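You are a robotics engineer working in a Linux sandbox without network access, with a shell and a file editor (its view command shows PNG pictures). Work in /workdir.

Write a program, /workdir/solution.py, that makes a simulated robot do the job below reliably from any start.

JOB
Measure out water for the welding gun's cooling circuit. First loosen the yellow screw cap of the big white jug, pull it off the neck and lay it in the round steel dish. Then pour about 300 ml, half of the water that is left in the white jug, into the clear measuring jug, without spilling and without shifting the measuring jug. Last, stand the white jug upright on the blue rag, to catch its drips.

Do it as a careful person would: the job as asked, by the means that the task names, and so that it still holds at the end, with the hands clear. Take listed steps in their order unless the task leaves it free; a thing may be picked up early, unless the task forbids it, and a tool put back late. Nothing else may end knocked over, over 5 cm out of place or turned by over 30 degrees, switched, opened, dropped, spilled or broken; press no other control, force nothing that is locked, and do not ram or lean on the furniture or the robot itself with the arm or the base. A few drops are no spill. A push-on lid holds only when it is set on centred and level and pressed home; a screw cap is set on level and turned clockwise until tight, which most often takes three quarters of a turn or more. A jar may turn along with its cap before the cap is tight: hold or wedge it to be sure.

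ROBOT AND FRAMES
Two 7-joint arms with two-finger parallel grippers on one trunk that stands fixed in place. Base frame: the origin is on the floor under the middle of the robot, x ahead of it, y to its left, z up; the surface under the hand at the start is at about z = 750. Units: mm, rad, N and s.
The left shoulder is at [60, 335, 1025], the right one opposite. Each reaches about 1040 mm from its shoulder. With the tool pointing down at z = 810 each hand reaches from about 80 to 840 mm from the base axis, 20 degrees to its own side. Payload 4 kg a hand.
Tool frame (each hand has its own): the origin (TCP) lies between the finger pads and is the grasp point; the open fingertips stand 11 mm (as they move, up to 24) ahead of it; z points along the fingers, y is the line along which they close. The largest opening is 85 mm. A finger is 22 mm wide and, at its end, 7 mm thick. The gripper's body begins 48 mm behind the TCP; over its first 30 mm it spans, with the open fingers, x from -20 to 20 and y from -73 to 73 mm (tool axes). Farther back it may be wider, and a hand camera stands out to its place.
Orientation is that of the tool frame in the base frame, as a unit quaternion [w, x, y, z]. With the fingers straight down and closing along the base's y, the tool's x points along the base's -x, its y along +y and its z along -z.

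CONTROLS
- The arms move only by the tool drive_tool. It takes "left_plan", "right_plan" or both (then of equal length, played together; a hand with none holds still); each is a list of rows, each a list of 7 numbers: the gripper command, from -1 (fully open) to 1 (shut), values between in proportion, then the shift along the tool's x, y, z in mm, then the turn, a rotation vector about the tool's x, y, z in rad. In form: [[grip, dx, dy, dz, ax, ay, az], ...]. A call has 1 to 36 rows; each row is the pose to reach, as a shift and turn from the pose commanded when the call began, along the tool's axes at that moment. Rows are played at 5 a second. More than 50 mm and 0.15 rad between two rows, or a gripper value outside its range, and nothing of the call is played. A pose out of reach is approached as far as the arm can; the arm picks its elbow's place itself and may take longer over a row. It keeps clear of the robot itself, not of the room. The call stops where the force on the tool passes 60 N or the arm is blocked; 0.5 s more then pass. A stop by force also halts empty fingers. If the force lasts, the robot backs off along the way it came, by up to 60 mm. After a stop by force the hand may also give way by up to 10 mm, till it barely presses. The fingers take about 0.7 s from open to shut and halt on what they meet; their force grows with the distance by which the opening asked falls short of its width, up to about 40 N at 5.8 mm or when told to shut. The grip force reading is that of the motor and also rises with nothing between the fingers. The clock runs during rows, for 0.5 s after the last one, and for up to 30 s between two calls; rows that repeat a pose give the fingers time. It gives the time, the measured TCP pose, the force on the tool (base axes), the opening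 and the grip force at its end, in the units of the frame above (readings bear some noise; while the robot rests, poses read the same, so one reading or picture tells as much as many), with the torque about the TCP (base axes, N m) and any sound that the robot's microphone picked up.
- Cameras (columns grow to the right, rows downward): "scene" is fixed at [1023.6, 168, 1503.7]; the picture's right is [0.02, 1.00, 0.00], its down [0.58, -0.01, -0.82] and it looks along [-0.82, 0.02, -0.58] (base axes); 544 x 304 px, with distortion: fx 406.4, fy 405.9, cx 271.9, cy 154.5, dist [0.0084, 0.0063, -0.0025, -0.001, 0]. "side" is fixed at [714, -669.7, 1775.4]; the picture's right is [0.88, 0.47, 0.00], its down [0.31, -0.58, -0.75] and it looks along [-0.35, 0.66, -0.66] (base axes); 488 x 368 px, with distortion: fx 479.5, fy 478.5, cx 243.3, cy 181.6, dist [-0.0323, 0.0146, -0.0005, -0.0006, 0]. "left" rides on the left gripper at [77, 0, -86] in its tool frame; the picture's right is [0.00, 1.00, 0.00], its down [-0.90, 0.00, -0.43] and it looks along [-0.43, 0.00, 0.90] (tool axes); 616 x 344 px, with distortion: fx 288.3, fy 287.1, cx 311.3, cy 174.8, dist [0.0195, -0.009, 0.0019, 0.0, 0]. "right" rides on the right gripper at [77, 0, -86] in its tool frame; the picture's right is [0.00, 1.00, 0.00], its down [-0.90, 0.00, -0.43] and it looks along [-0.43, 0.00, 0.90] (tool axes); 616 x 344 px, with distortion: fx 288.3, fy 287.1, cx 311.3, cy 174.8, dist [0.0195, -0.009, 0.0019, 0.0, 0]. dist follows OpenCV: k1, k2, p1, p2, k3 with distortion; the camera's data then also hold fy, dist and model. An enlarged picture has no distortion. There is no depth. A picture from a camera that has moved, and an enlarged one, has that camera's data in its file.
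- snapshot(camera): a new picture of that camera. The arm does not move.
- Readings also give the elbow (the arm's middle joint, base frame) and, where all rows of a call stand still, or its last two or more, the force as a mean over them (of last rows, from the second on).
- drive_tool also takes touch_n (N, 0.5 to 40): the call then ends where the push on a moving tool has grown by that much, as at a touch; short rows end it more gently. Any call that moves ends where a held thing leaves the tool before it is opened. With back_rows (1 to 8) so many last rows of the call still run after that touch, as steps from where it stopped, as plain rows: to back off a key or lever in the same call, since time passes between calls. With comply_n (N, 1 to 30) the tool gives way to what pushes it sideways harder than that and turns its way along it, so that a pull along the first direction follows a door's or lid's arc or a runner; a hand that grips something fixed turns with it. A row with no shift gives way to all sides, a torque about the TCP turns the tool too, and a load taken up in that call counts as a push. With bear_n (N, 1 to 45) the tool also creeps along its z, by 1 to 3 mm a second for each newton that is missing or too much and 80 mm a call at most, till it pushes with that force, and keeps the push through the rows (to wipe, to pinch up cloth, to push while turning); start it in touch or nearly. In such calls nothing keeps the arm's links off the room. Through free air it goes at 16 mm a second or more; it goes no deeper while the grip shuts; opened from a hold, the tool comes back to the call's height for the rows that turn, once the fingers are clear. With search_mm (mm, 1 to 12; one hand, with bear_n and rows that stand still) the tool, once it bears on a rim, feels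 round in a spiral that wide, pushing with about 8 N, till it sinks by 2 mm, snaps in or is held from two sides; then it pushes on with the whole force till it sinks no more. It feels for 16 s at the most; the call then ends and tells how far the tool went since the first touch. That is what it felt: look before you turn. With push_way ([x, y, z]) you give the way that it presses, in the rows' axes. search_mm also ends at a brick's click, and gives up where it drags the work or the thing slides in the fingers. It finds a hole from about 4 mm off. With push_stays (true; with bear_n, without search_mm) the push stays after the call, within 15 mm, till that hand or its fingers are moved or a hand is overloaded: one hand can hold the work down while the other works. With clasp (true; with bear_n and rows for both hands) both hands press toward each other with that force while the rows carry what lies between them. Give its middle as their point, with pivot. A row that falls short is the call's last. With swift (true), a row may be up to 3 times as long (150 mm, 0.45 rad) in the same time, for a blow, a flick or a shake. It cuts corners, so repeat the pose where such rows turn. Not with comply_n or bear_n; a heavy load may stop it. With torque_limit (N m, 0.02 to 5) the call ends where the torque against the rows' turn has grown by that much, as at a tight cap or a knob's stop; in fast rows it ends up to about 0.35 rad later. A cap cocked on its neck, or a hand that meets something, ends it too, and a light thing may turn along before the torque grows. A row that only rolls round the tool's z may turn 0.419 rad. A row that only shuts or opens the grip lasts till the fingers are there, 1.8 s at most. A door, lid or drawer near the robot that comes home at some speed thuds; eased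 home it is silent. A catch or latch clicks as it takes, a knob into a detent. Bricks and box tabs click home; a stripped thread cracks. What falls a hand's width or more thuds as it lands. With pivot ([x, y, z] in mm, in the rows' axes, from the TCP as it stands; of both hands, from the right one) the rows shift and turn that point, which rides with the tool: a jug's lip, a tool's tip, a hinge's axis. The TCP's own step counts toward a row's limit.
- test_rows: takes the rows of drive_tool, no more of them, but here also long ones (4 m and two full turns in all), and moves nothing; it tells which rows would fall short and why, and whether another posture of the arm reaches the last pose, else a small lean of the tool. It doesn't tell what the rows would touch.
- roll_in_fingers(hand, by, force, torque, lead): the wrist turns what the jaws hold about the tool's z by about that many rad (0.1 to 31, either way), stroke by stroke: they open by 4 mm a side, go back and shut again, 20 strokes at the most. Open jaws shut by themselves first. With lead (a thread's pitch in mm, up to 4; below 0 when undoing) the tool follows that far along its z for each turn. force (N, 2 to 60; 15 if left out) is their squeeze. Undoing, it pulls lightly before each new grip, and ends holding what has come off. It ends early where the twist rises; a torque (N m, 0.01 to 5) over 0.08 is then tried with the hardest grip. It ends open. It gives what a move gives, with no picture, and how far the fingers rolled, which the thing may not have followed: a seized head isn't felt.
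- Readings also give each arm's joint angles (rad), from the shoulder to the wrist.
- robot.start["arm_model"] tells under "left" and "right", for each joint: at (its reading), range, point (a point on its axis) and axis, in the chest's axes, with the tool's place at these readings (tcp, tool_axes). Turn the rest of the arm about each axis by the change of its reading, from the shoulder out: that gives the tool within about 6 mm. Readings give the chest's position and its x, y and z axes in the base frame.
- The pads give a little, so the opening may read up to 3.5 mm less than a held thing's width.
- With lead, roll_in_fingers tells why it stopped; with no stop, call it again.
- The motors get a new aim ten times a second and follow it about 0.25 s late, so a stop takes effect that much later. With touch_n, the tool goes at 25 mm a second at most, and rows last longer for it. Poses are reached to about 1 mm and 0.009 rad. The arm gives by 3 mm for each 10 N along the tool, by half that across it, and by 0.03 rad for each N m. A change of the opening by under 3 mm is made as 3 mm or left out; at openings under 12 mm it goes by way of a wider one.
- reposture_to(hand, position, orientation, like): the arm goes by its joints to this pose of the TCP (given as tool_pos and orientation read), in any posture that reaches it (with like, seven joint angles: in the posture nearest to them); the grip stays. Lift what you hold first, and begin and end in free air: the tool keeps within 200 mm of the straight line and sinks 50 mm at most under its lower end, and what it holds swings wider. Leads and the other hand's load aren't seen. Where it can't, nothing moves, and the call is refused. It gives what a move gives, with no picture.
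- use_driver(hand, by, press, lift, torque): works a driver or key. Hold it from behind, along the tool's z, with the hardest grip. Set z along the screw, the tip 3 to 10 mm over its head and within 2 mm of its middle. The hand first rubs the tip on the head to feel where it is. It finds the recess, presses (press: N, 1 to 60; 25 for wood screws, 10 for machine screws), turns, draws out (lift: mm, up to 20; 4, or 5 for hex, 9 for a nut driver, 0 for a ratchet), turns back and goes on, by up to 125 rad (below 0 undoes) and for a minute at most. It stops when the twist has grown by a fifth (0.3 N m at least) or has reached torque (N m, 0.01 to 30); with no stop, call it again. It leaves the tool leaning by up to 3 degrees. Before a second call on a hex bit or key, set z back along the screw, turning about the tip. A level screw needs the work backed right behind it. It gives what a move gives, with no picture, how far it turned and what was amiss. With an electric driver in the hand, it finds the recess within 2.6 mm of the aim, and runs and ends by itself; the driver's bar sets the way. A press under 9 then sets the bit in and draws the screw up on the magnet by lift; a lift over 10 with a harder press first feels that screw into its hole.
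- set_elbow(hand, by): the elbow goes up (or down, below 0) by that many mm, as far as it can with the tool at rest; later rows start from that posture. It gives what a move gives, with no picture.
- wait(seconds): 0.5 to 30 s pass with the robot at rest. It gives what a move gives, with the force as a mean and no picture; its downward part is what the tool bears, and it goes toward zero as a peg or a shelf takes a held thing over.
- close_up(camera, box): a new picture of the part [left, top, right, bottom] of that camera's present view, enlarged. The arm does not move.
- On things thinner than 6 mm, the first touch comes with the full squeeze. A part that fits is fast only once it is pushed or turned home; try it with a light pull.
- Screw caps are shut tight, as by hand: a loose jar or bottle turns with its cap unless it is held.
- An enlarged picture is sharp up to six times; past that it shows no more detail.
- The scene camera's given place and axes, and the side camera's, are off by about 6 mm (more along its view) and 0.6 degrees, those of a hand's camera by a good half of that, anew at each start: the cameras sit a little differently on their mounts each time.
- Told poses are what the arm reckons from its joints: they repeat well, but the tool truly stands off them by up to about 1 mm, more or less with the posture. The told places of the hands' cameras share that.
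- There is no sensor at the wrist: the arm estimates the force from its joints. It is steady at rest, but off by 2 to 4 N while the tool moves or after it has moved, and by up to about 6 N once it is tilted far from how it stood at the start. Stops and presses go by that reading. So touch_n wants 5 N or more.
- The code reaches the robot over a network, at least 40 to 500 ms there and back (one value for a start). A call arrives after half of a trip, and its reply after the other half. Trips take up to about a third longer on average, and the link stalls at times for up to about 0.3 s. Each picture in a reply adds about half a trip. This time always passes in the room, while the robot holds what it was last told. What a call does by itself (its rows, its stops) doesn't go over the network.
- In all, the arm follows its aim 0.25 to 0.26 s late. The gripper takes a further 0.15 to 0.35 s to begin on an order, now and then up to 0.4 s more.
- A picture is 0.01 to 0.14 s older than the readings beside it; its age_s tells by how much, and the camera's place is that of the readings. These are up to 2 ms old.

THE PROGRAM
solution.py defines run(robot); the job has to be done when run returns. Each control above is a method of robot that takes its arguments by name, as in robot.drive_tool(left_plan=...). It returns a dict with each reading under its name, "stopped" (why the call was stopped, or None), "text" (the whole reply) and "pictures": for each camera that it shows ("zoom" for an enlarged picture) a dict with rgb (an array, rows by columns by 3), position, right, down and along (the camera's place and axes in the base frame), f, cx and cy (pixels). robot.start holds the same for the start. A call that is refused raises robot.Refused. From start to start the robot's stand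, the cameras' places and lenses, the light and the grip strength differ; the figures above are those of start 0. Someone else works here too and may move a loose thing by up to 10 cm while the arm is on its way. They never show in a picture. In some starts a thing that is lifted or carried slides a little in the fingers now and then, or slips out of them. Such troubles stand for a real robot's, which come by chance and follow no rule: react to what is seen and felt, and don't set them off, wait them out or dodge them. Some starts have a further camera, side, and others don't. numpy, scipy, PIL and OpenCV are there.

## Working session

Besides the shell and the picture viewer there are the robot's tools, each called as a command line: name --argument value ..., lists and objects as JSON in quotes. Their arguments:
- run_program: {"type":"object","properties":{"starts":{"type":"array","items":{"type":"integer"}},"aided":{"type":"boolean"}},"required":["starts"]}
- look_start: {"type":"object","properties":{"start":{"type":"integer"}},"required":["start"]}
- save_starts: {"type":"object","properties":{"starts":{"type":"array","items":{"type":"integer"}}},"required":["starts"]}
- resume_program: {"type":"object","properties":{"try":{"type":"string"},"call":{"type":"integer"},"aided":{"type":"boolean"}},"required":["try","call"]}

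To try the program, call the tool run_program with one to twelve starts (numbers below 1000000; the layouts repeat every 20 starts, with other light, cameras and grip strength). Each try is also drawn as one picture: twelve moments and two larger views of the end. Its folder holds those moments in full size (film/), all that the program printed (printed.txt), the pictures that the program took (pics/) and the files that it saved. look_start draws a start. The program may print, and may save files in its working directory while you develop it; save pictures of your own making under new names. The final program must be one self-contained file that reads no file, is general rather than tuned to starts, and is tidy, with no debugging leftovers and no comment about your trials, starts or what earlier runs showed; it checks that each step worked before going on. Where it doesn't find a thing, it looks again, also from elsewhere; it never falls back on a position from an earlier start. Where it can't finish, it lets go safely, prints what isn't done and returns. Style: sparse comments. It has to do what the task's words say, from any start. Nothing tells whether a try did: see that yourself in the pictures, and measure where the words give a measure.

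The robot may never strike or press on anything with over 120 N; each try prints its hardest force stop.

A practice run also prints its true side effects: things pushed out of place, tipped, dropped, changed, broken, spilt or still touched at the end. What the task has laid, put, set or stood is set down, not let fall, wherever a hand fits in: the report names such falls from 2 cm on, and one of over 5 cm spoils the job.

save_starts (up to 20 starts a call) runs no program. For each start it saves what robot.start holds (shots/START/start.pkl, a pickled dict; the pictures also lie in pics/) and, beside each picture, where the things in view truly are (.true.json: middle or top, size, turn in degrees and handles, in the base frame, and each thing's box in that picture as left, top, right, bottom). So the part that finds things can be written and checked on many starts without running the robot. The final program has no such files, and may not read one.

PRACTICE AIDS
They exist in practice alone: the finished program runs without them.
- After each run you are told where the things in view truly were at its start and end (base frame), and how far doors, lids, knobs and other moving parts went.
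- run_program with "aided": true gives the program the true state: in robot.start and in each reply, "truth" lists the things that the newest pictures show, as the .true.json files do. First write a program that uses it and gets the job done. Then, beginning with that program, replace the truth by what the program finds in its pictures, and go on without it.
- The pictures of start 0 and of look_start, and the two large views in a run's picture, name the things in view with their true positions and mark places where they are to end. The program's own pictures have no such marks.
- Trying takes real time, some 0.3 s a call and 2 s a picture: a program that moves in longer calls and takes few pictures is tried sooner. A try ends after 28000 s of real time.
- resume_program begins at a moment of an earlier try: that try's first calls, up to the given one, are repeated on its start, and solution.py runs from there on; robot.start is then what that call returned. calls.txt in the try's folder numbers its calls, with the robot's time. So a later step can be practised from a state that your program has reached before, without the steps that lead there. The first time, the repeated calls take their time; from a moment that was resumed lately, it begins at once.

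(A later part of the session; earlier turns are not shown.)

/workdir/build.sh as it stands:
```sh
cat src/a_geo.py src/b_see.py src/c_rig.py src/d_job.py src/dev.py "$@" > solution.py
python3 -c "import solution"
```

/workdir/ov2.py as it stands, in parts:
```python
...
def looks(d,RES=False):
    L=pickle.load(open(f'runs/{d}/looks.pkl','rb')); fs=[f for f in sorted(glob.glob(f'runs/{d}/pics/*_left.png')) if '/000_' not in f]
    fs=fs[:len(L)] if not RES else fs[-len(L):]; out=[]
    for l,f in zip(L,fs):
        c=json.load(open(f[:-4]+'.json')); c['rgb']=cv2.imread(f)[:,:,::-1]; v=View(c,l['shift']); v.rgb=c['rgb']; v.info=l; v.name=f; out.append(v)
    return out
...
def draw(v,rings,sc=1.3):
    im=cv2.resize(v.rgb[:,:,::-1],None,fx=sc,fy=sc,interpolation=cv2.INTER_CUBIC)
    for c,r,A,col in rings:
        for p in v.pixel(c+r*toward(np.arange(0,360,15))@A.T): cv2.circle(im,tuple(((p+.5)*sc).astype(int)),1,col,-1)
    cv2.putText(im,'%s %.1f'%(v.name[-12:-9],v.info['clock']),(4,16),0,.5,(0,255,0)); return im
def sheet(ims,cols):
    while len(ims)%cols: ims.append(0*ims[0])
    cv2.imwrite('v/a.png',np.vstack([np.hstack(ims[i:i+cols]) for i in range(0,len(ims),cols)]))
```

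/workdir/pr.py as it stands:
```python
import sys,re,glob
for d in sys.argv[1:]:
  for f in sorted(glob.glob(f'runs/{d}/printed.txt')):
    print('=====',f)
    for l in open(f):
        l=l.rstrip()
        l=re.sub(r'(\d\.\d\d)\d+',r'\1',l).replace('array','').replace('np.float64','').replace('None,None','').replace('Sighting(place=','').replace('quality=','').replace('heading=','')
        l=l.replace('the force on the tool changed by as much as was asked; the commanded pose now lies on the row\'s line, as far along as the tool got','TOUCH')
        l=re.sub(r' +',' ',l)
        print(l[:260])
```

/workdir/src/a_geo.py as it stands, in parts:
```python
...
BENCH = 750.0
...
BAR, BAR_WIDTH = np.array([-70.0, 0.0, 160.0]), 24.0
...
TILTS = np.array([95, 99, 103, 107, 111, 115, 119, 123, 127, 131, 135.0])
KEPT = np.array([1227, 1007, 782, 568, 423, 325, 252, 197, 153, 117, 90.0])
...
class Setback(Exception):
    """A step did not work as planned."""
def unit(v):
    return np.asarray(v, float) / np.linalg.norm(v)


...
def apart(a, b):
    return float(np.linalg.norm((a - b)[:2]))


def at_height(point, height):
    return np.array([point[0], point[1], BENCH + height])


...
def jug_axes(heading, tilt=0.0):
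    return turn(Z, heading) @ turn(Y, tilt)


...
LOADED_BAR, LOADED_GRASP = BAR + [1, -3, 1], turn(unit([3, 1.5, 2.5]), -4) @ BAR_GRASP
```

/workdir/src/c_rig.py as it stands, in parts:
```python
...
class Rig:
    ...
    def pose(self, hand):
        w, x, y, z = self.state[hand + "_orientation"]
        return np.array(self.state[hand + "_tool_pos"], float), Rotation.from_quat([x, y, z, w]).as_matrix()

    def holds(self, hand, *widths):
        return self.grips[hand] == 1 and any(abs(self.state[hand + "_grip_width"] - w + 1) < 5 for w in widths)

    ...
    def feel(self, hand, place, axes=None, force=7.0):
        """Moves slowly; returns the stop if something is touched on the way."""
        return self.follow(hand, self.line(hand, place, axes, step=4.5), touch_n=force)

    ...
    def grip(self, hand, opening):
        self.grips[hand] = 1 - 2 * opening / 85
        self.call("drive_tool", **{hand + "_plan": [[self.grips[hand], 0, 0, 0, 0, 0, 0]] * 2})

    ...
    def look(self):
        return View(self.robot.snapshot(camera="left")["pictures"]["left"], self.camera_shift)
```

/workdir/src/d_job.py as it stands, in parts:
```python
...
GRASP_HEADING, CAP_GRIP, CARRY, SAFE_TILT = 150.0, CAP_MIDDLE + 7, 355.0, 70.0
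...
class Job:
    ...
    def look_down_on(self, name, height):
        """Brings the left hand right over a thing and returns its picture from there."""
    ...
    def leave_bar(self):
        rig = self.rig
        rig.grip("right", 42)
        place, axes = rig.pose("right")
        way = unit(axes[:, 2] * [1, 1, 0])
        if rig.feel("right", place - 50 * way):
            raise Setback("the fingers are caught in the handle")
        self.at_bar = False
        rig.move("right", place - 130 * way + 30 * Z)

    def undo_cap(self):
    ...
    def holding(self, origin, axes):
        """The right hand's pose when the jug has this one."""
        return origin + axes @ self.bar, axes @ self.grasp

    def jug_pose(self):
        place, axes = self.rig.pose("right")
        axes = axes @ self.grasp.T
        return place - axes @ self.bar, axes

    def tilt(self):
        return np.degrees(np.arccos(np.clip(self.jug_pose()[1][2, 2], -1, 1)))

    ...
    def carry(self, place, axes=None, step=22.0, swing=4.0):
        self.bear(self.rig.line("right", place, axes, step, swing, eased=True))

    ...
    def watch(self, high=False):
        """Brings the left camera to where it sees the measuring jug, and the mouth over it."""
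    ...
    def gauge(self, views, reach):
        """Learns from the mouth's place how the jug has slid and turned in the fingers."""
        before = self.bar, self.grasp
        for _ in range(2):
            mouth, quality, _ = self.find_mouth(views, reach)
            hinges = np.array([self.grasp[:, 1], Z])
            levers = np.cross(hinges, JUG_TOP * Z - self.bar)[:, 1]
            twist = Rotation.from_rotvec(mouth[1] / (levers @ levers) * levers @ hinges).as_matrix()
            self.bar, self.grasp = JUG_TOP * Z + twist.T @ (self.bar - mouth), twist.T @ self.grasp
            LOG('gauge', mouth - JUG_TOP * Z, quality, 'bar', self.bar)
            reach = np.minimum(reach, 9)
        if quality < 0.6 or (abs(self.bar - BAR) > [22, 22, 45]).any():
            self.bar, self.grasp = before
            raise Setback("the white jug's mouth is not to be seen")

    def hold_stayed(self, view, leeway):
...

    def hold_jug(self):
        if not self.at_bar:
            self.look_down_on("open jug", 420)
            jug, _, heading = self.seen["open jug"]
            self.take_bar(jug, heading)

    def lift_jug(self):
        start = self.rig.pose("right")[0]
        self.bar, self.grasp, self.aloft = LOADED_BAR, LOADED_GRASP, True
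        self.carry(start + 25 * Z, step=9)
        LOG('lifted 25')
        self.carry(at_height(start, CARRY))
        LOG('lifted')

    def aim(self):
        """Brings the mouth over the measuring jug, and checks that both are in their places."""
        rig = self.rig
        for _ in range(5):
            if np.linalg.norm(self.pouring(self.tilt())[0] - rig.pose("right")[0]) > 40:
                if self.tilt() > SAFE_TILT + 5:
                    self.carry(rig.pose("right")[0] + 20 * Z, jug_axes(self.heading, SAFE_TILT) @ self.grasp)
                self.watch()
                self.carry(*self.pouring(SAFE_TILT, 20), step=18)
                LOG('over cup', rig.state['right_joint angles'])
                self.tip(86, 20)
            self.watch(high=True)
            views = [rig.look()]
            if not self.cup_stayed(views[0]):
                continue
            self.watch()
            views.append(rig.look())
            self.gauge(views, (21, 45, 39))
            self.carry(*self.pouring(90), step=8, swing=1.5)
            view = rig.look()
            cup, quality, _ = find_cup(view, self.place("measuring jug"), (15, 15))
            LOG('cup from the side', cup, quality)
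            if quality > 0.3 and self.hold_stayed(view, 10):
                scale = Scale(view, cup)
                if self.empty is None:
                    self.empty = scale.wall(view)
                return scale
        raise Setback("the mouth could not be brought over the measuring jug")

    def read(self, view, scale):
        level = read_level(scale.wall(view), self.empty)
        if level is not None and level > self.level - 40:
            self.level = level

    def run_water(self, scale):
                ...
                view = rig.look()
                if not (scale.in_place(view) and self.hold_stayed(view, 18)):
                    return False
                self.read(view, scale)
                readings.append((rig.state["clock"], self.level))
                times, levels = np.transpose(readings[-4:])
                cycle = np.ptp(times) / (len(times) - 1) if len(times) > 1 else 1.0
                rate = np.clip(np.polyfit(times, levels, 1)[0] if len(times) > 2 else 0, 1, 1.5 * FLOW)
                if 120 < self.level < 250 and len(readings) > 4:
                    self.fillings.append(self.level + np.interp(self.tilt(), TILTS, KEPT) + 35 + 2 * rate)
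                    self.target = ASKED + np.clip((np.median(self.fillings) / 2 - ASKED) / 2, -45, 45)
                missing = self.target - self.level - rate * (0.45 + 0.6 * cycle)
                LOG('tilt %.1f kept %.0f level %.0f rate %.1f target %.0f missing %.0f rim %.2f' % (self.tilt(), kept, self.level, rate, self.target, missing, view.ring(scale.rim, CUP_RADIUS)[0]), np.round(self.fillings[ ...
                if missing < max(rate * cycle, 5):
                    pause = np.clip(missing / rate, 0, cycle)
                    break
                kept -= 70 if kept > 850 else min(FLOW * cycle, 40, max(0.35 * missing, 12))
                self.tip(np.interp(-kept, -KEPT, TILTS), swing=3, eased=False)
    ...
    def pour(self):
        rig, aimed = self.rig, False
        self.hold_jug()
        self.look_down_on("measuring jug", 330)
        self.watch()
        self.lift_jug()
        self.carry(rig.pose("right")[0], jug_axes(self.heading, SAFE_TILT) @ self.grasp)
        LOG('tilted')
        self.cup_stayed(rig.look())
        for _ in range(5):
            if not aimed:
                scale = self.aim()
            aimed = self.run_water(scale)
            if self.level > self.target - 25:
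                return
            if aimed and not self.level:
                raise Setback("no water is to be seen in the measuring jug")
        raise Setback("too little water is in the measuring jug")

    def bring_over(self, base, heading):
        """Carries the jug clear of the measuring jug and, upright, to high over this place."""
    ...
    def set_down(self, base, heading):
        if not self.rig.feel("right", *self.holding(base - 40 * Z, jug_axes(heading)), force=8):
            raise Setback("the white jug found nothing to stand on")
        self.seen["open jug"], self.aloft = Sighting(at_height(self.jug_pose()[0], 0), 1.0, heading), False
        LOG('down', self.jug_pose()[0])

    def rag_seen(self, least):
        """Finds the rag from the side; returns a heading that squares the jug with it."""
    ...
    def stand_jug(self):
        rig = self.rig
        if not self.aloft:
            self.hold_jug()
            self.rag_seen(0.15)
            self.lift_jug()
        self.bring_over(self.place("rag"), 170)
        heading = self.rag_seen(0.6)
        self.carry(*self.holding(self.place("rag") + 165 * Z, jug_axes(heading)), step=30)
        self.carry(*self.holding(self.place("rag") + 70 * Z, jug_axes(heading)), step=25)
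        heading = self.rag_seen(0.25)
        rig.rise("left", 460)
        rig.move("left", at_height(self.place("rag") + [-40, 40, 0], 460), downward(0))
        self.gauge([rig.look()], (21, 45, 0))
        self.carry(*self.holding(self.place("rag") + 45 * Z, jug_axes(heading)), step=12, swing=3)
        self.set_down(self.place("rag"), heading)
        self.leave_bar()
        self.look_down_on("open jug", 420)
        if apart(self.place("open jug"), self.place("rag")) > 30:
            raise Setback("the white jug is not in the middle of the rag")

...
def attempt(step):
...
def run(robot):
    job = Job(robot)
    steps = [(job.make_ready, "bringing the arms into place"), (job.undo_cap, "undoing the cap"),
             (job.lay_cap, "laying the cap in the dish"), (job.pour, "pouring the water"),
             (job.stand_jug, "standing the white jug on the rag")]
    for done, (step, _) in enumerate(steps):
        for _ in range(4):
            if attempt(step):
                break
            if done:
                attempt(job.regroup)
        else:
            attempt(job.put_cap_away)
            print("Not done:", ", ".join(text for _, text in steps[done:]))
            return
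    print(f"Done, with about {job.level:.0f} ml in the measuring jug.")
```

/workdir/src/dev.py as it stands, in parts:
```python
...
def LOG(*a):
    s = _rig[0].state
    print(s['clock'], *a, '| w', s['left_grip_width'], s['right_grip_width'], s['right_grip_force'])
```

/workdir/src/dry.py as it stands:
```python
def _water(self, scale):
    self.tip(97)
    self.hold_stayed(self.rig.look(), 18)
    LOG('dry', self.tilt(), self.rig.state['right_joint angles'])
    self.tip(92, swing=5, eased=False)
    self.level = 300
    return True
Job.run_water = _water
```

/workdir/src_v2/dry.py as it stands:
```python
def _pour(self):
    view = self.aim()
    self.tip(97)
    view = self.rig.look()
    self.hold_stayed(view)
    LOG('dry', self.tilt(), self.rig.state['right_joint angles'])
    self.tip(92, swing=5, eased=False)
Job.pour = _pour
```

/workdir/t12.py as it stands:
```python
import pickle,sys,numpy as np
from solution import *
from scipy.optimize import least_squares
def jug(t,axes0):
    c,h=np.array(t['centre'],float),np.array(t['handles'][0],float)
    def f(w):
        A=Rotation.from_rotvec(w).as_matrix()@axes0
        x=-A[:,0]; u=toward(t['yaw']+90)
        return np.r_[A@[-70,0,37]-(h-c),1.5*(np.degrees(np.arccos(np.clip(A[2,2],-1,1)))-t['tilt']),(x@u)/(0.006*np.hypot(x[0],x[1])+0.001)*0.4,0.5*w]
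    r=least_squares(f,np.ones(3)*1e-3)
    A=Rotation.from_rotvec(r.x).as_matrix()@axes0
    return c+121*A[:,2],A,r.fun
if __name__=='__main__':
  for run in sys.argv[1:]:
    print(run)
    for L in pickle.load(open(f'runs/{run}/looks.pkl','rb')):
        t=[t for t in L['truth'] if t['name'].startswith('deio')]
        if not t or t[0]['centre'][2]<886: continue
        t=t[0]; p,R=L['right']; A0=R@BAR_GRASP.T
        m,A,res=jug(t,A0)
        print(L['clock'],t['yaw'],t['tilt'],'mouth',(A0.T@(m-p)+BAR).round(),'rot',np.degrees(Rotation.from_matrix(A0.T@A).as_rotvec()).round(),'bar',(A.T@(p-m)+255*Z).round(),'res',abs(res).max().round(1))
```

run_program --starts '[5,9]' --aided true

```text
start 5: the program ran to its end; ended at 190 s after 78 calls; force stops 0; side effects: none; picture: runs/016_start5/film.png
truly, at the start (base frame, mm): deionised water jug middle [400.0, 100.0, 884.0], turned -90.0 degrees; measuring jug middle [395.0, 380.0, 822.0], turned 0.0 degrees; shop rag middle [363.0, -142.0, 753.0], its own corners [[266.0, -48.0, 753.0], [267.0, -233.0, 753.0], [453.0, -233.0, 755.0], [453.0, -48.0, 753.0]], 100% lying open; lid middle [400.0, 100.0, 1010.0], turned -90.0 degrees; marker pen middle [518.0, -140.0, 759.0], turned -95.0 degrees; reinforcing bracket middle [560.0, 42.0, 775.0], turned -83.0 degrees; worn electrode cap middle [580.0, -35.0, 761.0], turned -90.0 degrees; reinforcing bracket middle [556.0, 114.0, 775.0], turned -88.0 degrees; worn electrode cap middle [580.0, -125.0, 761.0], turned -90.0 degrees; worn electrode cap middle [600.0, -80.0, 761.0], turned -90.0 degrees
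truly, at the end (base frame, mm): deionised water jug middle [365.0, -148.0, 888.0], turned 1.0 degrees; measuring jug middle [395.0, 380.0, 822.0], turned 0.0 degrees; shop rag middle [359.0, -144.0, 753.0], its own corners [[266.0, -45.0, 753.0], [260.0, -231.0, 753.0], [446.0, -238.0, 755.0], [452.0, -53.0, 753.0]], 100% lying open; marker pen middle [518.0, -140.0, 759.0], turned -95.0 degrees; worn electrode cap middle [580.0, -125.0, 761.0], turned -90.0 degrees; worn electrode cap middle [600.0, -80.0, 761.0], turned -90.0 degrees; clamp switch middle [391.0, -530.0, 839.0], turned to 0.0 degrees (shut 0.0, open 60.0); worn electrode cap middle [580.0, -35.0, 761.0], turned -90.0 degrees; blue reset button middle [305.0, -530.0, 834.0], slid to -0.0 (shut 0.0, open 4.0); reinforcing bracket middle [560.0, 42.0, 775.0], turned -83.0 degrees; zero count button middle [305.0, -605.0, 834.0], slid to -0.0 (shut 0.0, open 4.0); reinforcing bracket middle [556.0, 114.0, 775.0], turned -88.0 degrees
truly, parts that move: green cooling water valve turns from 0 (shut) to 90 (open) degrees: 0 at the start, 0 to 0 on the way, 0 at the end; blue air valve turns from 0 (shut) to 90 (open) degrees: 0 at the start, 0 to 0 on the way, 0 at the end; clamp switch turns from 0 (shut) to 60 (open) degrees: 0 at the start, 0 to 0 on the way, 0 at the end; blue reset button slides from 0 (shut) to 4 (open) mm: -0 at the start, -0 to -0 on the way, -0 at the end; zero count button slides from 0 (shut) to 4 (open) mm: -0 at the start, -0 to -0 on the way, -0 at the end

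150.5 mouth [-2.7  1.3  0. ] 0.9753925204277039 | w 85.3 23.9 27.6
150.5 floor [378.8 378.  750. ] rim [[377.7 379.  894. ]] 0.2817293466656929 | w 85.3 23.9 27.6
        T 153.3 deion[513, 333, 1013]155.0,97 (mouth [400. 374. 998.] in hand [ -6.  18. 252.] err [-7. -1.  3.] [ 1. -0.  1.] rot [-4. -2.  9.])
153.3 mouth [-3.   5.7  0. ] 0.8386019468307495 | w 85.3 23.9 28.3
153.3 dry 96.92257894969799 [1.637, 0.826, 0.894, 1.63, -2.997, 0.429, 1.042] | w 85.3 23.9 28.3
        T 154.4 deion[516, 331, 1012]141.0,92 (mouth [ 403.  374. 1007.] in hand [ -6.  17. 252.] err [-7. -3.  3.] [1. 0. 1.] rot [-3. -1. 10.])
        T 157.2 deion[474, 171, 1031]-16.0,71 (mouth [ 367.  212. 1071.] in hand [ -5.  16. 253.] err [-6. -4.  3.] [2. 0. 1.] rot [-2. -1.  9.])
        T 161.8 deion[371, -144, 1078]-9.0,4 (mouth [ 368. -136. 1199.] in hand [ -1.  14. 248.] err [-3. -6. -2.] [3. 2. 1.] rot [-1.  0.  9.])
161.8 upright | w 85.3 23.9 27.9
166.3 spot rag Sighting(place=array([ 361.7, -138.3,  753. ]), quality=0.914742648601532, heading=0) | w 85.3 23.9 28.1
        T 168.8 deion[368, -140, 1049]2.0,4 (mouth [ 365. -132. 1170.] in hand [ -2.  14. 247.] err [-4. -5. -2.] [4. 2. 2.] rot [-1.  0. 10.])
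        T 170.7 deion[369, -141, 954]2.0,4 (mouth [ 363. -135. 1075.] in hand [ -0.  16. 247.] err [-2. -4. -3.] [3. 3. 2.] rot [-1.  1. 11.])
172.4 spot rag Sighting(place=array([ 361.7, -140. ,  753. ]), quality=0.5902369618415833, heading=0) | w 85.3 23.9 27.4
179.0 gauge [-3.7 -4.7  0. ] 0.9962552189826965 bar [-70.7  -2.8 166.3] | w 85.3 23.9 27.3
179.0 gauge [ 0.  -0.3  0. ] 0.9964674711227417 bar [-70.7  -2.8 166.2] | w 85.3 23.9 27.3
        T 180.5 deion[365, -144, 929]4.0,2 (mouth [ 361. -142. 1050.] in hand [ -1.  17. 247.] err [ 1.  2. -3.] [1. 2. 4.] rot [-1.  1. 11.])
      stop drive_tool 183.4 stopped in row 12 (right hand): the force on the tool changed by as much as was asked; the commanded pose now lies on the row's line, as far along as the tool got
        T 183.4 deion[364, -143, 889]4.0,2 (mouth [ 361. -140. 1010.] in hand [ -1.  14. 247.] err [ 2. -0. -3.] [2. 2. 4.] rot [-1.  1. 10.]) shop [360, -142, 753]None,None
183.4 down [ 359.5 -139.2  757.5] | w 85.3 23.9 27.8
        T 184.8 deion[362, -148, 888]1.0,1
        T 187.7 deion[365, -148, 888]1.0,0
189.8 spot open jug Sighting(place=array([ 364.1, -148.2,  750. ]), quality=np.float64(0.9764342064211894), heading=np.float64(181.5)) | w 85.3 42.4 0.1
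Done, with about 300 ml in the measuring jug.

start 9: the program ran to its end; ended at 302 s after 127 calls; force stops 0; side effects: none; picture: runs/016_start9/film.png
truly, at the start (base frame, mm): deionised water jug middle [450.0, 150.0, 884.0], turned -90.0 degrees; measuring jug middle [445.0, 430.0, 822.0], turned 0.0 degrees; shop rag middle [413.0, -92.0, 753.0], its own corners [[316.0, 2.0, 753.0], [317.0, -183.0, 753.0], [503.0, -183.0, 755.0], [503.0, 2.0, 753.0]], 100% lying open; lid middle [450.0, 150.0, 1010.0], turned -90.0 degrees; marker pen middle [568.0, -90.0, 759.0], turned -95.0 degrees; reinforcing bracket middle [610.0, 92.0, 775.0], turned -83.0 degrees; worn electrode cap middle [630.0, 15.0, 761.0], turned -90.0 degrees; wire brush middle [575.0, 520.0, 770.0], turned -86.0 degrees; worn electrode cap middle [630.0, -75.0, 761.0], turned -90.0 degrees; worn electrode cap middle [650.0, -30.0, 761.0], turned -90.0 degrees; reinforcing bracket middle [606.0, 308.0, 775.0], turned -86.0 degrees; reinforcing bracket middle [606.0, 164.0, 775.0], turned -88.0 degrees
truly, at the end (base frame, mm): deionised water jug middle [452.0, 113.0, 884.0], turned -42.0 degrees; measuring jug middle [445.0, 430.0, 822.0], turned 0.0 degrees; shop rag middle [413.0, -92.0, 753.0], its own corners [[316.0, 2.0, 753.0], [317.0, -183.0, 753.0], [503.0, -183.0, 755.0], [503.0, 2.0, 753.0]], 100% lying open; clamp switch middle [441.0, -480.0, 839.0], turned to 0.0 degrees (shut 0.0, open 60.0); reinforcing bracket middle [606.0, 164.0, 775.0], turned -88.0 degrees; reinforcing bracket middle [610.0, 92.0, 775.0], turned -83.0 degrees; blue bracket tray middle [610.0, 200.0, 759.0], turned -90.0 degrees; reinforcing bracket middle [610.0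, 236.0, 775.0], turned -96.0 degrees; blue reset button middle [355.0, -480.0, 834.0], slid to -0.0 (shut 0.0, open 4.0); marker pen middle [568.0, -90.0, 759.0], turned -95.0 degrees; reinforcing bracket middle [606.0, 308.0, 775.0], turned -86.0 degrees; worn electrode cap middle [630.0, 15.0, 761.0], turned -90.0 degrees; weld switch middle [441.0, -555.0, 839.0], turned to 0.0 degrees (shut 0.0, open 60.0); worn electrode cap middle [630.0, -75.0, 761.0], turned -90.0 degrees; zero count button middle [355.0, -555.0, 834.0], slid to -0.0 (shut 0.0, open 4.0); worn electrode cap middle [650.0, -30.0, 761.0], turned -90.0 degrees
truly, parts that move: clamp switch turns from 0 (shut) to 60 (open) degrees: 0 at the start, 0 to 0 on the way, 0 at the end; blue reset button slides from 0 (shut) to 4 (open) mm: -0 at the start, -0 to -0 on the way, -0 at the end; weld switch turns from 0 (shut) to 60 (open) degrees: 0 at the start, 0 to 0 on the way, 0 at the end; zero count button slides from 0 (shut) to 4 (open) mm: -0 at the start, -0 to -0 on the way, -0 at the end; yellow toggle lever turns from 0 (shut) to 60 (open) degrees: -0.1 at the start, -0.1 to -0.1 on the way, -0.1 at the end; blue air valve turns from 0 (shut) to 90 (open) degrees: 0 at the start, 0 to 0 on the way, 0 at the end
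1 23.9 21.3
        T 190.2 deion[442, 140, 1067]-46.0,13 (mouth [ 450.  166. 1185.] in hand [-13.  -6. 222.] err [  6. -15. -16.] [ 12.   4. -17.] rot [ 12.   5. -12.])
190.2 upright | w 85.1 24.3 21.0
        T 192.9 deion[442, 141, 932]-46.0,13 (mouth [ 420.  131. 1051.] in hand [ -6.  41. 223.] err [ 17.  31. -14.] [-10.   7.  -8.] rot [-10.   6.  -3.])
      stop drive_tool 195.8 stopped in row 12 (right hand): the force on the tool changed by as much as was asked; the commanded pose now lies on the row's line, as far along as the tool got
        T 195.8 deion[442, 146, 896]-47.0,11 (mouth [ 425.  135. 1015.] in hand [ -7.  36. 226.] err [ 15.  26. -11.] [ -9.   4. -10.] rot [-9.  4. -5.])
195.8 down [449.7 151.  771.3] | w 85.1 23.6 21.6
        T 198.3 deion[437, 143, 891]-31.0,8
        T 201.4 deion[440, 123, 885]-46.0,1
        T 202.6 deion[440, 120, 884]-47.0,0
208.9 spot open jug Sighting(place=array([444., 120., 750.]), quality=np.float64(0.9249989600857965), heading=np.float64(138.0)) | w 85.1 41.6 0.1
        T 218.6 deion[443, 117, 884]-44.0,0 (mouth [ 443.  117. 1005.] in hand [ -3.   4. 254.] err [-3.  4. -1.] [-0.  0. -2.] rot [-0.  0. -2.])
218.6 bar | w 85.1 23.6 32.4
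222.6 spot rag Sighting(place=array([493.3,   6.7, 753. ]), quality=0.03333333507180214, heading=-5) | w 85.1 23.6 31.6
Setback: the rag is not to be seen
222.6 SETBACK stand_jug | w 85.1 23.6 31.6
242.7 spot open jug Sighting(place=array([448. , 116.3, 750. ]), quality=np.float64(0.9539646976665288), heading=np.float64(138.0)) | w 85.1 42.0 0.1
        T 252.4 deion[447, 115, 884]-43.0,0 (mouth [ 447.  115. 1005.] in hand [ -2.   3. 255.] err [-2.  3. -0.] [-0.  0. -1.] rot [-0.  0. -1.])
252.4 bar | w 85.1 23.9 31.7
256.2 spot rag Sighting(place=array([503.3,  36.7, 753. ]), quality=0.04020940139889717, heading=10) | w 85.1 23.9 31.9
Setback: the rag is not to be seen
256.2 SETBACK stand_jug | w 85.1 23.9 31.9
275.0 spot open jug Sighting(place=array([451.7, 114.6, 750. ]), quality=np.float64(0.9611080444174739), heading=np.float64(138.0)) | w 85.1 42.4 0.1
        T 285.2 deion[450, 113, 884]-41.0,0 (mouth [ 450.  113. 1005.] in hand [ -1.   3. 254.] err [-1.  3. -1.] [-0.  1.  0.] rot [-0.  1.  0.])
285.2 bar | w 85.1 23.9 31.8
289.0 spot rag Sighting(place=array([513.3,  36.7, 753. ]), quality=0.039514679461717606, heading=5) | w 85.1 23.9 31.5
Setback: the rag is not to be seen
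289.0 SETBACK stand_jug | w 85.1 23.9 31.5
Not done: standing the white jug on the rag
```

```bash
cd /workdir; python3 pr.py 016_start5 | sed -n '/lifted 25/,/floor/p' | cut -c1-190;  python3 pr.py 016_start9 | sed -n '/lifted 25/,/218.6 bar/p' | cut -c1-220
```

```text
122.1 lifted 25 | w 85.3 23.9 28.4
 T 125.3 deion[398, 91, 1076]-26.0,4 (mouth [ 397. 99. 1197.] in hand [ 2. 2. 251.] err [ 1. 1. -1.] [1. 1. 2.] rot [3. 2. 4.])
125.3 lifted | w 85.3 23.9 28.0
 T 131.5 deion[460, 58, 1032]-11.0,70 (mouth [ 354. 99. 1073.] in hand [ 1. 1. 252.] err [ 0. -1. -1.] [2. 1. 3.] rot [5. 2. 5.])
131.5 tilted | w 85.3 23.5 27.6
131.5 spot measuring jug ([378.7, 380.7, 750. ]), 0.51, 0.0) | w 85.3 23.5 27.6
 T 138.2 deion[517, 328, 1000]-1.0,67 (mouth [ 409. 353. 1047.] in hand [ -5. 17. 253.] err [-6. 16. -0.] [-6. -3. 7.] rot [-3. -2. 10.])
138.2 over cup [0.58, 0.72, -0.50, 1.39, -1.92, 0.02, 0.43] | w 85.3 23.9 27.9
 T 142.3 deion[521, 326, 1021]32.0,83 (mouth [ 404. 355. 1035.] in hand [ -6. 17. 253.] err [-6. 16. -1.] [-6. -2. 7.] rot [-3. -1. 10.])
 T 144.2 deion[521, 326, 1021]33.0,84 (mouth [ 404. 354. 1034.] in hand [ -5. 17. 253.] err [-5. 16. -0.] [-6. -2. 7.] rot [-3. -1. 9.])
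144.2 spot measuring jug ([377., 380., 750.]), 0.57, 0.0) | w 85.3 23.9 28.1
 T 146.4 deion[521, 326, 1021]32.0,83 (mouth [ 404. 352. 1036.] in hand [ -7. 19. 253.] err [-7. 18. -0.] [-8. -3. 7.] rot [-5. -2. 10.])
146.4 gauge [-1. 17.3 0. ] 0.83 bar [-73.5 -2.9 163. ] | w 85.3 23.9 27.8
146.4 gauge [ 1.3 1.7 -3.7] 0.91 bar [-75.2 -2.9 166.9] | w 85.3 23.9 27.8
 T 150.5 deion[517, 331, 1013]80.0,90 (mouth [ 406. 378. 1013.] in hand [ -5. 12. 253.] err [-7. -7. 3.] [ 4. 0. -0.] rot [-0. -1. 8.])
150.5 cup from the side [377.7 379. 750. ] 0.44 | w 85.3 23.9 27.6
150.5 mouth [-2.7 1.3 0. ] 0.97 | w 85.3 23.9 27.6
150.5 floor [378.8 378. 750. ] rim [[377.7 379. 894. ]] 0.28 | w 85.3 23.9 27.6
125.8 lifted 25 | w 85.1 25.6 28.2
 T 129.1 deion[469, 129, 1044]-52.0,18 (mouth [ 468. 166. 1159.] in hand [ -7. -22. 214.] err [ -9. -25. -37.] [ 11. 10. -26.] rot [ 13. 13. -23.])
129.1 lifted | w 85.1 22.4 22.2
 T 136.1 deion[522, 93, 1032]-65.0,67 (mouth [ 439. 167. 1079.] in hand [-14. 0. 232.] err [-14. -1. -21.] [ 5. -3. -11.] rot [ 8. -1. -9.])
136.1 tilted | w 85.1 23.2 22.1
136.1 spot measuring jug ([425.7, 431.7, 750. ]), 0.52, 0.0) | w 85.1 23.2 22.1
 T 143.0 deion[558, 322, 1002]-62.0,66 (mouth [ 472. 391. 1052.] in hand [-16. 6. 235.] err [-17. 4. -18.] [ 2. -4. -11.] rot [ 5. -2. -8.])
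143.0 over cup [1.12, 0.70, 0.25, 1.33, -2.69, 0.00, 0.64] | w 85.1 23.2 21.8
 T 147.2 deion[554, 330, 1024]-76.0,76 (mouth [ 459. 399. 1053.] in hand [-24. 8. 240.] err [-24. 7. -14.] [ -0. -10. -11.] rot [ 3. -8. -9.])
149.2 spot measuring jug ([427., 432., 750.]), 0.63, 0.0) | w 85.1 23.9 21.0
151.7 gauge [-20.3 8. -17. ] 0.69 bar [-50.7 -4.8 178.7] | w 85.1 23.9 20.8
151.7 gauge [-0.7 -0.3 1.3] 0.72 bar [-49.9 -4.8 177.3] | w 85.1 23.9 20.8
 T 154.6 deion[542, 342, 990]-95.0,80 (mouth [ 449. 417. 1011.] in hand [-26. 7. 241.] err [-6. -2. 3.] [ 3. -10. -14.] rot [ 4. -9. -10.])
 T 154.6 deion[544, 340, 991]-96.0,81 (mouth [ 451. 415. 1010.] in hand [-26. 7. 238.] err [-6. -1. 1.] [ 3. -9. -14.] rot [ 3. -9. -9.])
154.6 cup from the side [426.3 433. 750. ] 0.52 | w 85.1 24.3 21.1
154.6 mouth [-3.3 -0.7 0. ] 0.91 | w 85.1 24.3 21.1
154.6 floor [426.2 433. 750. ] rim [[426.3 433. 894. ]] 0.32 | w 85.1 24.3 21.1
 T 159.7 deion[542, 343, 992]-119.0,87 (mouth [450. 422. 998.] in hand [-27. 4. 240.] err [-6. -5. 2.] [ 5. -10. -14.] rot [ 5. -9. -9.])
159.7 mouth [-3.3 1.3 0. ] 0.92 | w 85.1 24.3 20.7
159.7 dry 97.20 [1.66, 0.99, 0.96, 1.32, -1.85, -0.05, -0.33] | w 85.1 24.3 20.7
 T 162.7 deion[543, 342, 990]-101.0,83 (mouth [ 448. 416. 1005.] in hand [-26. 9. 241.] err [-5. 1. 3.] [ 2. -9. -14.] rot [ 2. -9. -9.])
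 T 165.5 deion[502, 189, 1030]-64.0,60 (mouth [ 420. 254. 1091.] in hand [-27. 8. 241.] err [-6. -0. 3.] [ 3. -10. -14.] rot [ 3. -10. -9.])
 T 169.9 deion[405, -100, 1071]-24.0,10 (mouth [ 398. -117. 1191.] in hand [-12. 38. 230.] err [11. 29. -8.] [-9. 1. -7.] rot [-9. 1. -3.])
169.9 upright | w 85.1 23.6 21.3
174.8 spot rag ([411.7, -88.3, 753. ]), 0.96, 0) | w 85.1 23.6 21.1
 T 176.5 deion[404, -99, 1044]-15.0,11 (mouth [ 398. -119. 1163.] in hand [ -9. 40. 228.] err [ 14. 30. -10.] [-9. 3. -7.] rot [-9. 2. -3.])
 T 178.4 deion[407, -100, 948]-15.0,12 (mouth [ 408. -75. 1066.] in hand [-15. -4. 226.] err [ 4. -13. -11.] [ 12. 1. -15.] rot [ 12. 1. -10.])
180.0 spot rag ([411.7, -86.7, 753. ]), 0.70, 0) | w 85.1 23.9 21.4
186.8 gauge [ 0.3 -12.7 0. ] 0.99 bar [-47.2 -4.8 175.1] | w 85.1 23.9 21.3
186.8 gauge [ 0. -0.7 0. ] 0.99 bar [-46.9 -4.8 175. ] | w 85.1 23.9 21.3
Setback: the white jug's mouth is not to be seen
186.8 SETBACK stand_jug | w 85.1 23.9 21.3
 T 190.2 deion[442, 140, 1067]-46.0,13 (mouth [ 450. 166. 1185.] in hand [-13. -6. 222.] err [ 6. -15. -16.] [ 12. 4. -17.] rot [ 12. 5. -12.])
190.2 upright | w 85.1 24.3 21.0
 T 192.9 deion[442, 141, 932]-46.0,13 (mouth [ 420. 131. 1051.] in hand [ -6. 41. 223.] err [ 17. 31. -14.] [-10. 7. -8.] rot [-10. 6. -3.])
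 stop drive_tool 195.8 stopped in row 12 (right hand): TOUCH
 T 195.8 deion[442, 146, 896]-47.0,11 (mouth [ 425. 135. 1015.] in hand [ -7. 36. 226.] err [ 15. 26. -11.] [ -9. 4. -10.] rot [-9. 4. -5.])
195.8 down [449.7 151. 771.3] | w 85.1 23.6 21.6
 T 198.3 deion[437, 143, 891]-31.0,8
 T 201.4 deion[440, 123, 885]-46.0,1
 T 202.6 deion[440, 120, 884]-47.0,0
208.9 spot open jug ([444., 120., 750.]), (0.92), (138.0)) | w 85.1 41.6 0.1
 T 218.6 deion[443, 117, 884]-44.0,0 (mouth [ 443. 117. 1005.] in hand [ -3. 4. 254.] err [-3. 4. -1.] [-0. 0. -2.] rot [-0. 0. -2.])
218.6 bar | w 85.1 23.6 32.4
```

```bash
cd /workdir; python3 pr.py 016_start9 | sed -n '/roll it/,/lifted 25/p' | cut -c1-220; sed -n 55,70p runs/016_start9/calls.txt | cut -c1-150; ls runs/016_start9/film
```

```text
92.9 roll it has come off its thread and is still held | w 47.7 23.6 31.6
 T 95.6 lid[452, 149, 1072]39.0,1 (in hand [-1. -1. 8.])
95.6 cap off | w 46.7 23.6 31.7
 T 100.0 lid[561, 327, 1041]-100.0,1 (in hand [-0. 1. 8.]) parts[420, 630, 771]-90.0,0
 T 101.8 lid[560, 529, 1011]-100.0,0 (in hand [-1. 0. 8.])
 T 103.5 lid[419, 628, 995]-101.0,2 (in hand [-1. 0. 6.])
103.5 spot dish ([421.7, 628.9, 750. ]), 0.87, 0.0) | w 46.7 23.6 31.8
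 T 105.8 lid[423, 629, 828]-101.0,1 (in hand [-0. 0. 7.])
105.8 spot dish ([421.7, 628.3, 750. ]), 0.67, 0.0) | w 46.7 23.6 31.9
 stop drive_tool 109.6 stopped in row 14 (left hand): TOUCH
 T 109.6 lid[422, 631, 778]-101.0,1 (in hand [ 0. -1. 6.])
109.6 cap down [421.9 630.4 784.2] | w 46.7 23.6 32.0
 T 111.0 lid[421, 630, 775]-100.0,0
115.5 spot dish ([422.2, 628.9, 750. ]), 0.86, 0.0) | w 85.1 23.6 31.4
119.3 spot measuring jug ([429.7, 429.3, 750. ]), 0.82, 0.0) | w 85.1 23.6 31.5
 T 125.8 deion[451, 134, 885]-29.0,1 (mouth [ 451. 136. 1006.] in hand [ -7. 13. 231.] err [ -7. 11. -22.] [-2. -1. -2.] rot [1. 0. 0.])
125.8 lifted 25 | w 85.1 25.6 28.2
55 154.8 s snapshot
56 159.7 s drive_tool
57 159.8 s snapshot
58 162.7 s drive_tool
59 165.5 s drive_tool
60 169.9 s drive_tool
61 171.2 s drive_tool
62 174.8 s drive_tool
63 174.9 s snapshot
64 176.5 s drive_tool
65 178.4 s drive_tool
66 179.2 s drive_tool
67 180.0 s drive_tool
68 180.2 s snapshot
69 183.0 s drive_tool
70 186.8 s drive_tool
00_0s.png
01_29s.png
02_42s.png
03_93s.png
04_103s.png
05_124s.png
06_147s.png
07_179s.png
08_201s.png
09_239s.png
10_268s.png
11_302s.png
```

```bash
cd /workdir; cat > t13.py <<'E'
from ov2 import *
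import t12
ims=[]
for run,t0,t1 in (('016_start5',143,152),('016_start9',135,209)):
    for v in looks(run):
        if not t0<v.info['clock']<t1: continue
        p,R=v.info['right']; bar,grasp=v.info['hold']; A=R@grasp.T; m=p+A@(255*Z-bar)
        ims.append(draw(v,[(m,20.5,A,(0,255,0))],0.8))
sheet(ims[:12],3)
E
python3 t13.py
```

```text
(no output)
```

View /workdir/v/a.png

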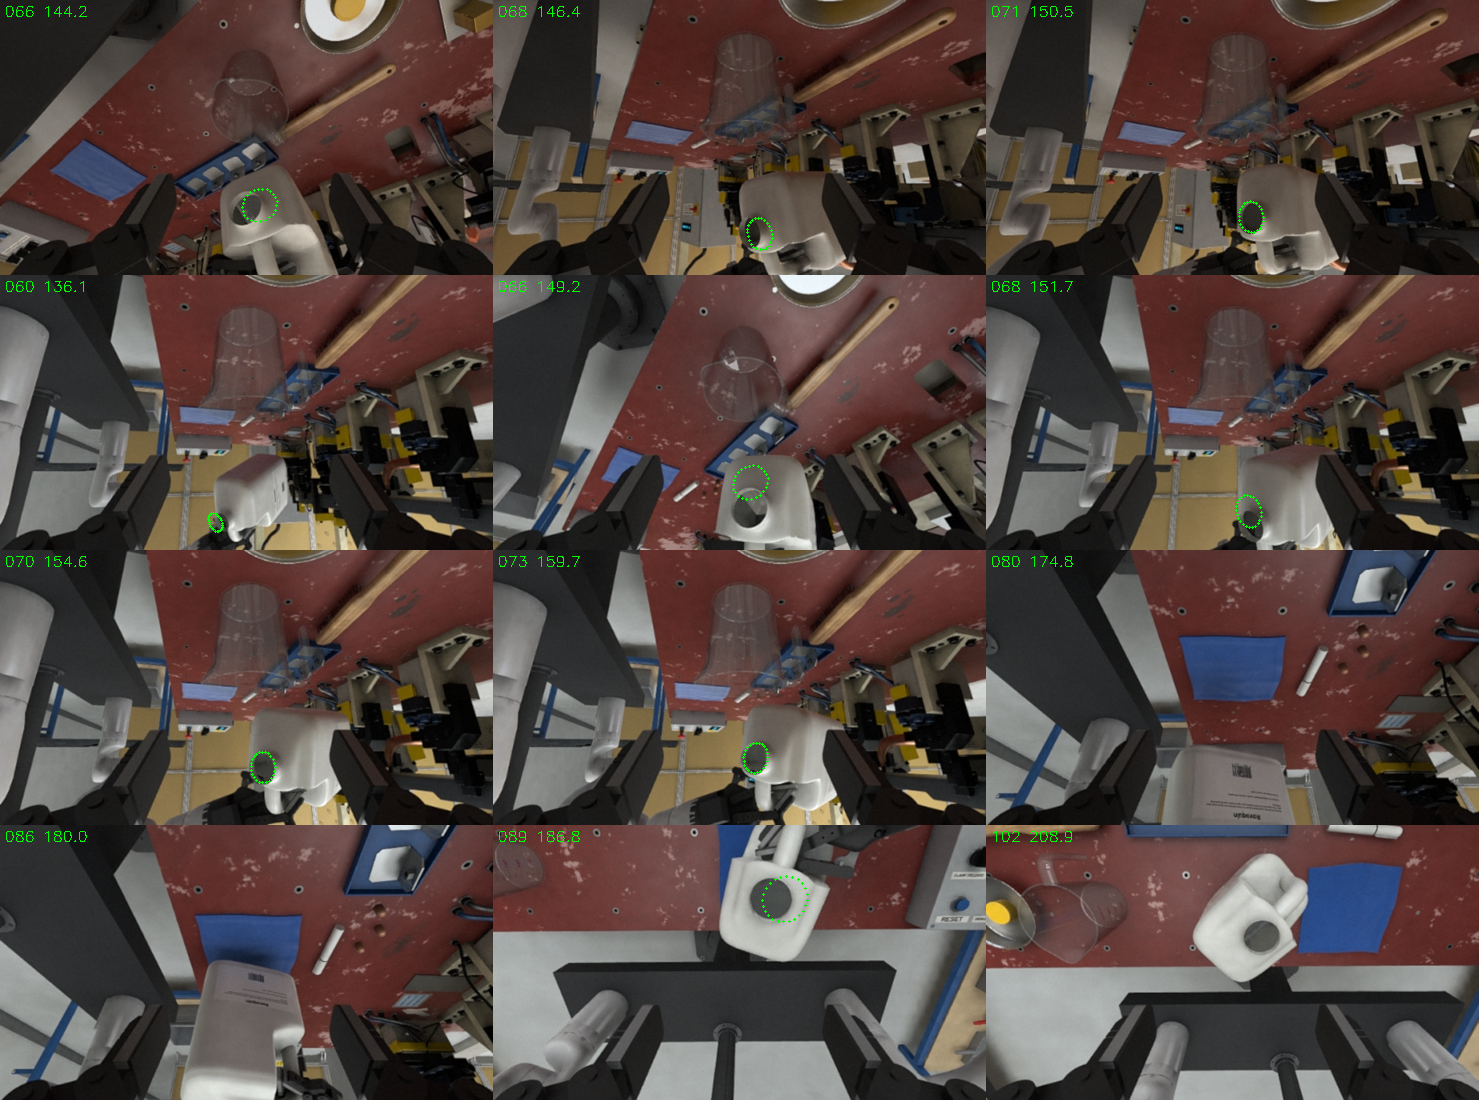

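```bash
cd /workdir; python3 - <<'E'
s=open('src/d_job.py').read()
def rep(a,b):
    global s
    assert s.count(a)==1,a
    s=s.replace(a,b)
rep('''        rig.grip("right", 42)
        place, axes = rig.pose("right")
        way = unit(axes[:, 2] * [1, 1, 0])
''','''        rig.grip("right", 42)
        place, axes = rig.pose("right")
        way = unit(axes[:, 2] * [1, 1, 0])
        # A jug that has slid in the fingers still hangs on them by the top of its handle.
        if place[2] > BENCH + BAR[2] + 12:
            rig.feel("right", at_height(place, BAR[2] + 3))
            place = rig.pose("right")[0]
''')
rep('''        if quality < 0.6 or (abs(self.bar - BAR) > [22, 22, 45]).any():
            self.bar, self.grasp = before
            raise Setback("the white jug's mouth is not to be seen")
''','''        if quality < 0.6:
            self.bar, self.grasp = before
        return quality >= 0.6
''')
rep('''            self.gauge(views, (21, 45, 39))
''','''            if not self.gauge(views, (27, 45, 39)):
                raise Setback("the white jug's mouth is not to be seen")
            if (abs(self.bar - LOADED_BAR) > 15).any():
                raise Setback("the white jug has slid too far in the fingers")
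''')
a=s.index('    def lift_jug(self):'); b=s.index('    def aim(self):')
s=s[:a]+'''    def lift_jug(self):
        rig = self.rig
        self.watch()
        start, squeeze, width = rig.pose("right")[0], rig.state["right_grip_force"], rig.state["right_grip_width"]
        self.bar, self.grasp, self.aloft = LOADED_BAR, LOADED_GRASP, True
        for place, step in ((start + 25 * Z, 9), (at_height(start, CARRY), 22)):
            self.carry(place, step=step)
            LOG('lifted')
            if rig.state["right_grip_force"] < 0.85 * squeeze or abs(rig.state["right_grip_width"] - width) > 1.3:
                raise Setback("the white jug has slipped in the fingers")

'''+s[b:]
rep('''        self.look_down_on("measuring jug", 330)
        self.watch()
        self.lift_jug()
''','''        self.look_down_on("measuring jug", 330)
        self.lift_jug()
''')
rep('''            self.hold_jug()
            self.rag_seen(0.15)
''','''            self.hold_jug()
''')
rep('''            if not aimed:
                scale = self.aim()
''','''            if not aimed:
                scale = self.aim()
                self.brink = max(np.interp(self.level - 1000, -KEPT, TILTS), 97)
''')
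rep('''                if 120 < self.level < 250 and len(readings) > 4:
''','''                if 120 < self.level < 250 and len(readings) > 4 and self.hold_true():
''')
rep('''    def hold_jug(self):
''','''    def hold_true(self):
        """Whether the jug has turned so little in the fingers that its tilt tells what it holds."""
        return Rotation.from_matrix(self.grasp @ LOADED_GRASP.T).magnitude() < np.radians(5)

    def hold_jug(self):
''')
rep('''            jug, _, heading = self.seen["open jug"]
            self.bring_over(jug, heading)
            self.carry(*self.holding(jug + 60 * Z, jug_axes(heading)))
            self.set_down(jug, heading)
''','''            jug, _, heading = self.seen["open jug"]
            self.watch()
            if self.tilt() > 20 or apart(self.jug_pose()[0], jug) > 30:
                self.bring_over(jug, heading)
            if self.jug_pose()[0][2] > BENCH + 70:
                self.carry(*self.holding(jug + 70 * Z, jug_axes(heading)))
            self.set_down(jug, heading)
''')
rep("for _ in range(4):\n            if attempt(step)","for _ in range(5):\n            if attempt(step)")
rep('''        self.gauge([rig.look()], (21, 45, 0))
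        self.carry(*self.holding(self.place("rag") + 45 * Z, jug_axes(heading)), step=12, swing=3)
''','''        self.gauge([rig.look()], (27, 45, 0))
        self.carry(*self.holding(self.place("rag") + 60 * Z, jug_axes(heading)), step=12, swing=3)
''')
open('src/d_job.py','w').write(s)
E
sh build.sh src/dry.py
```

```text
(no output)
```

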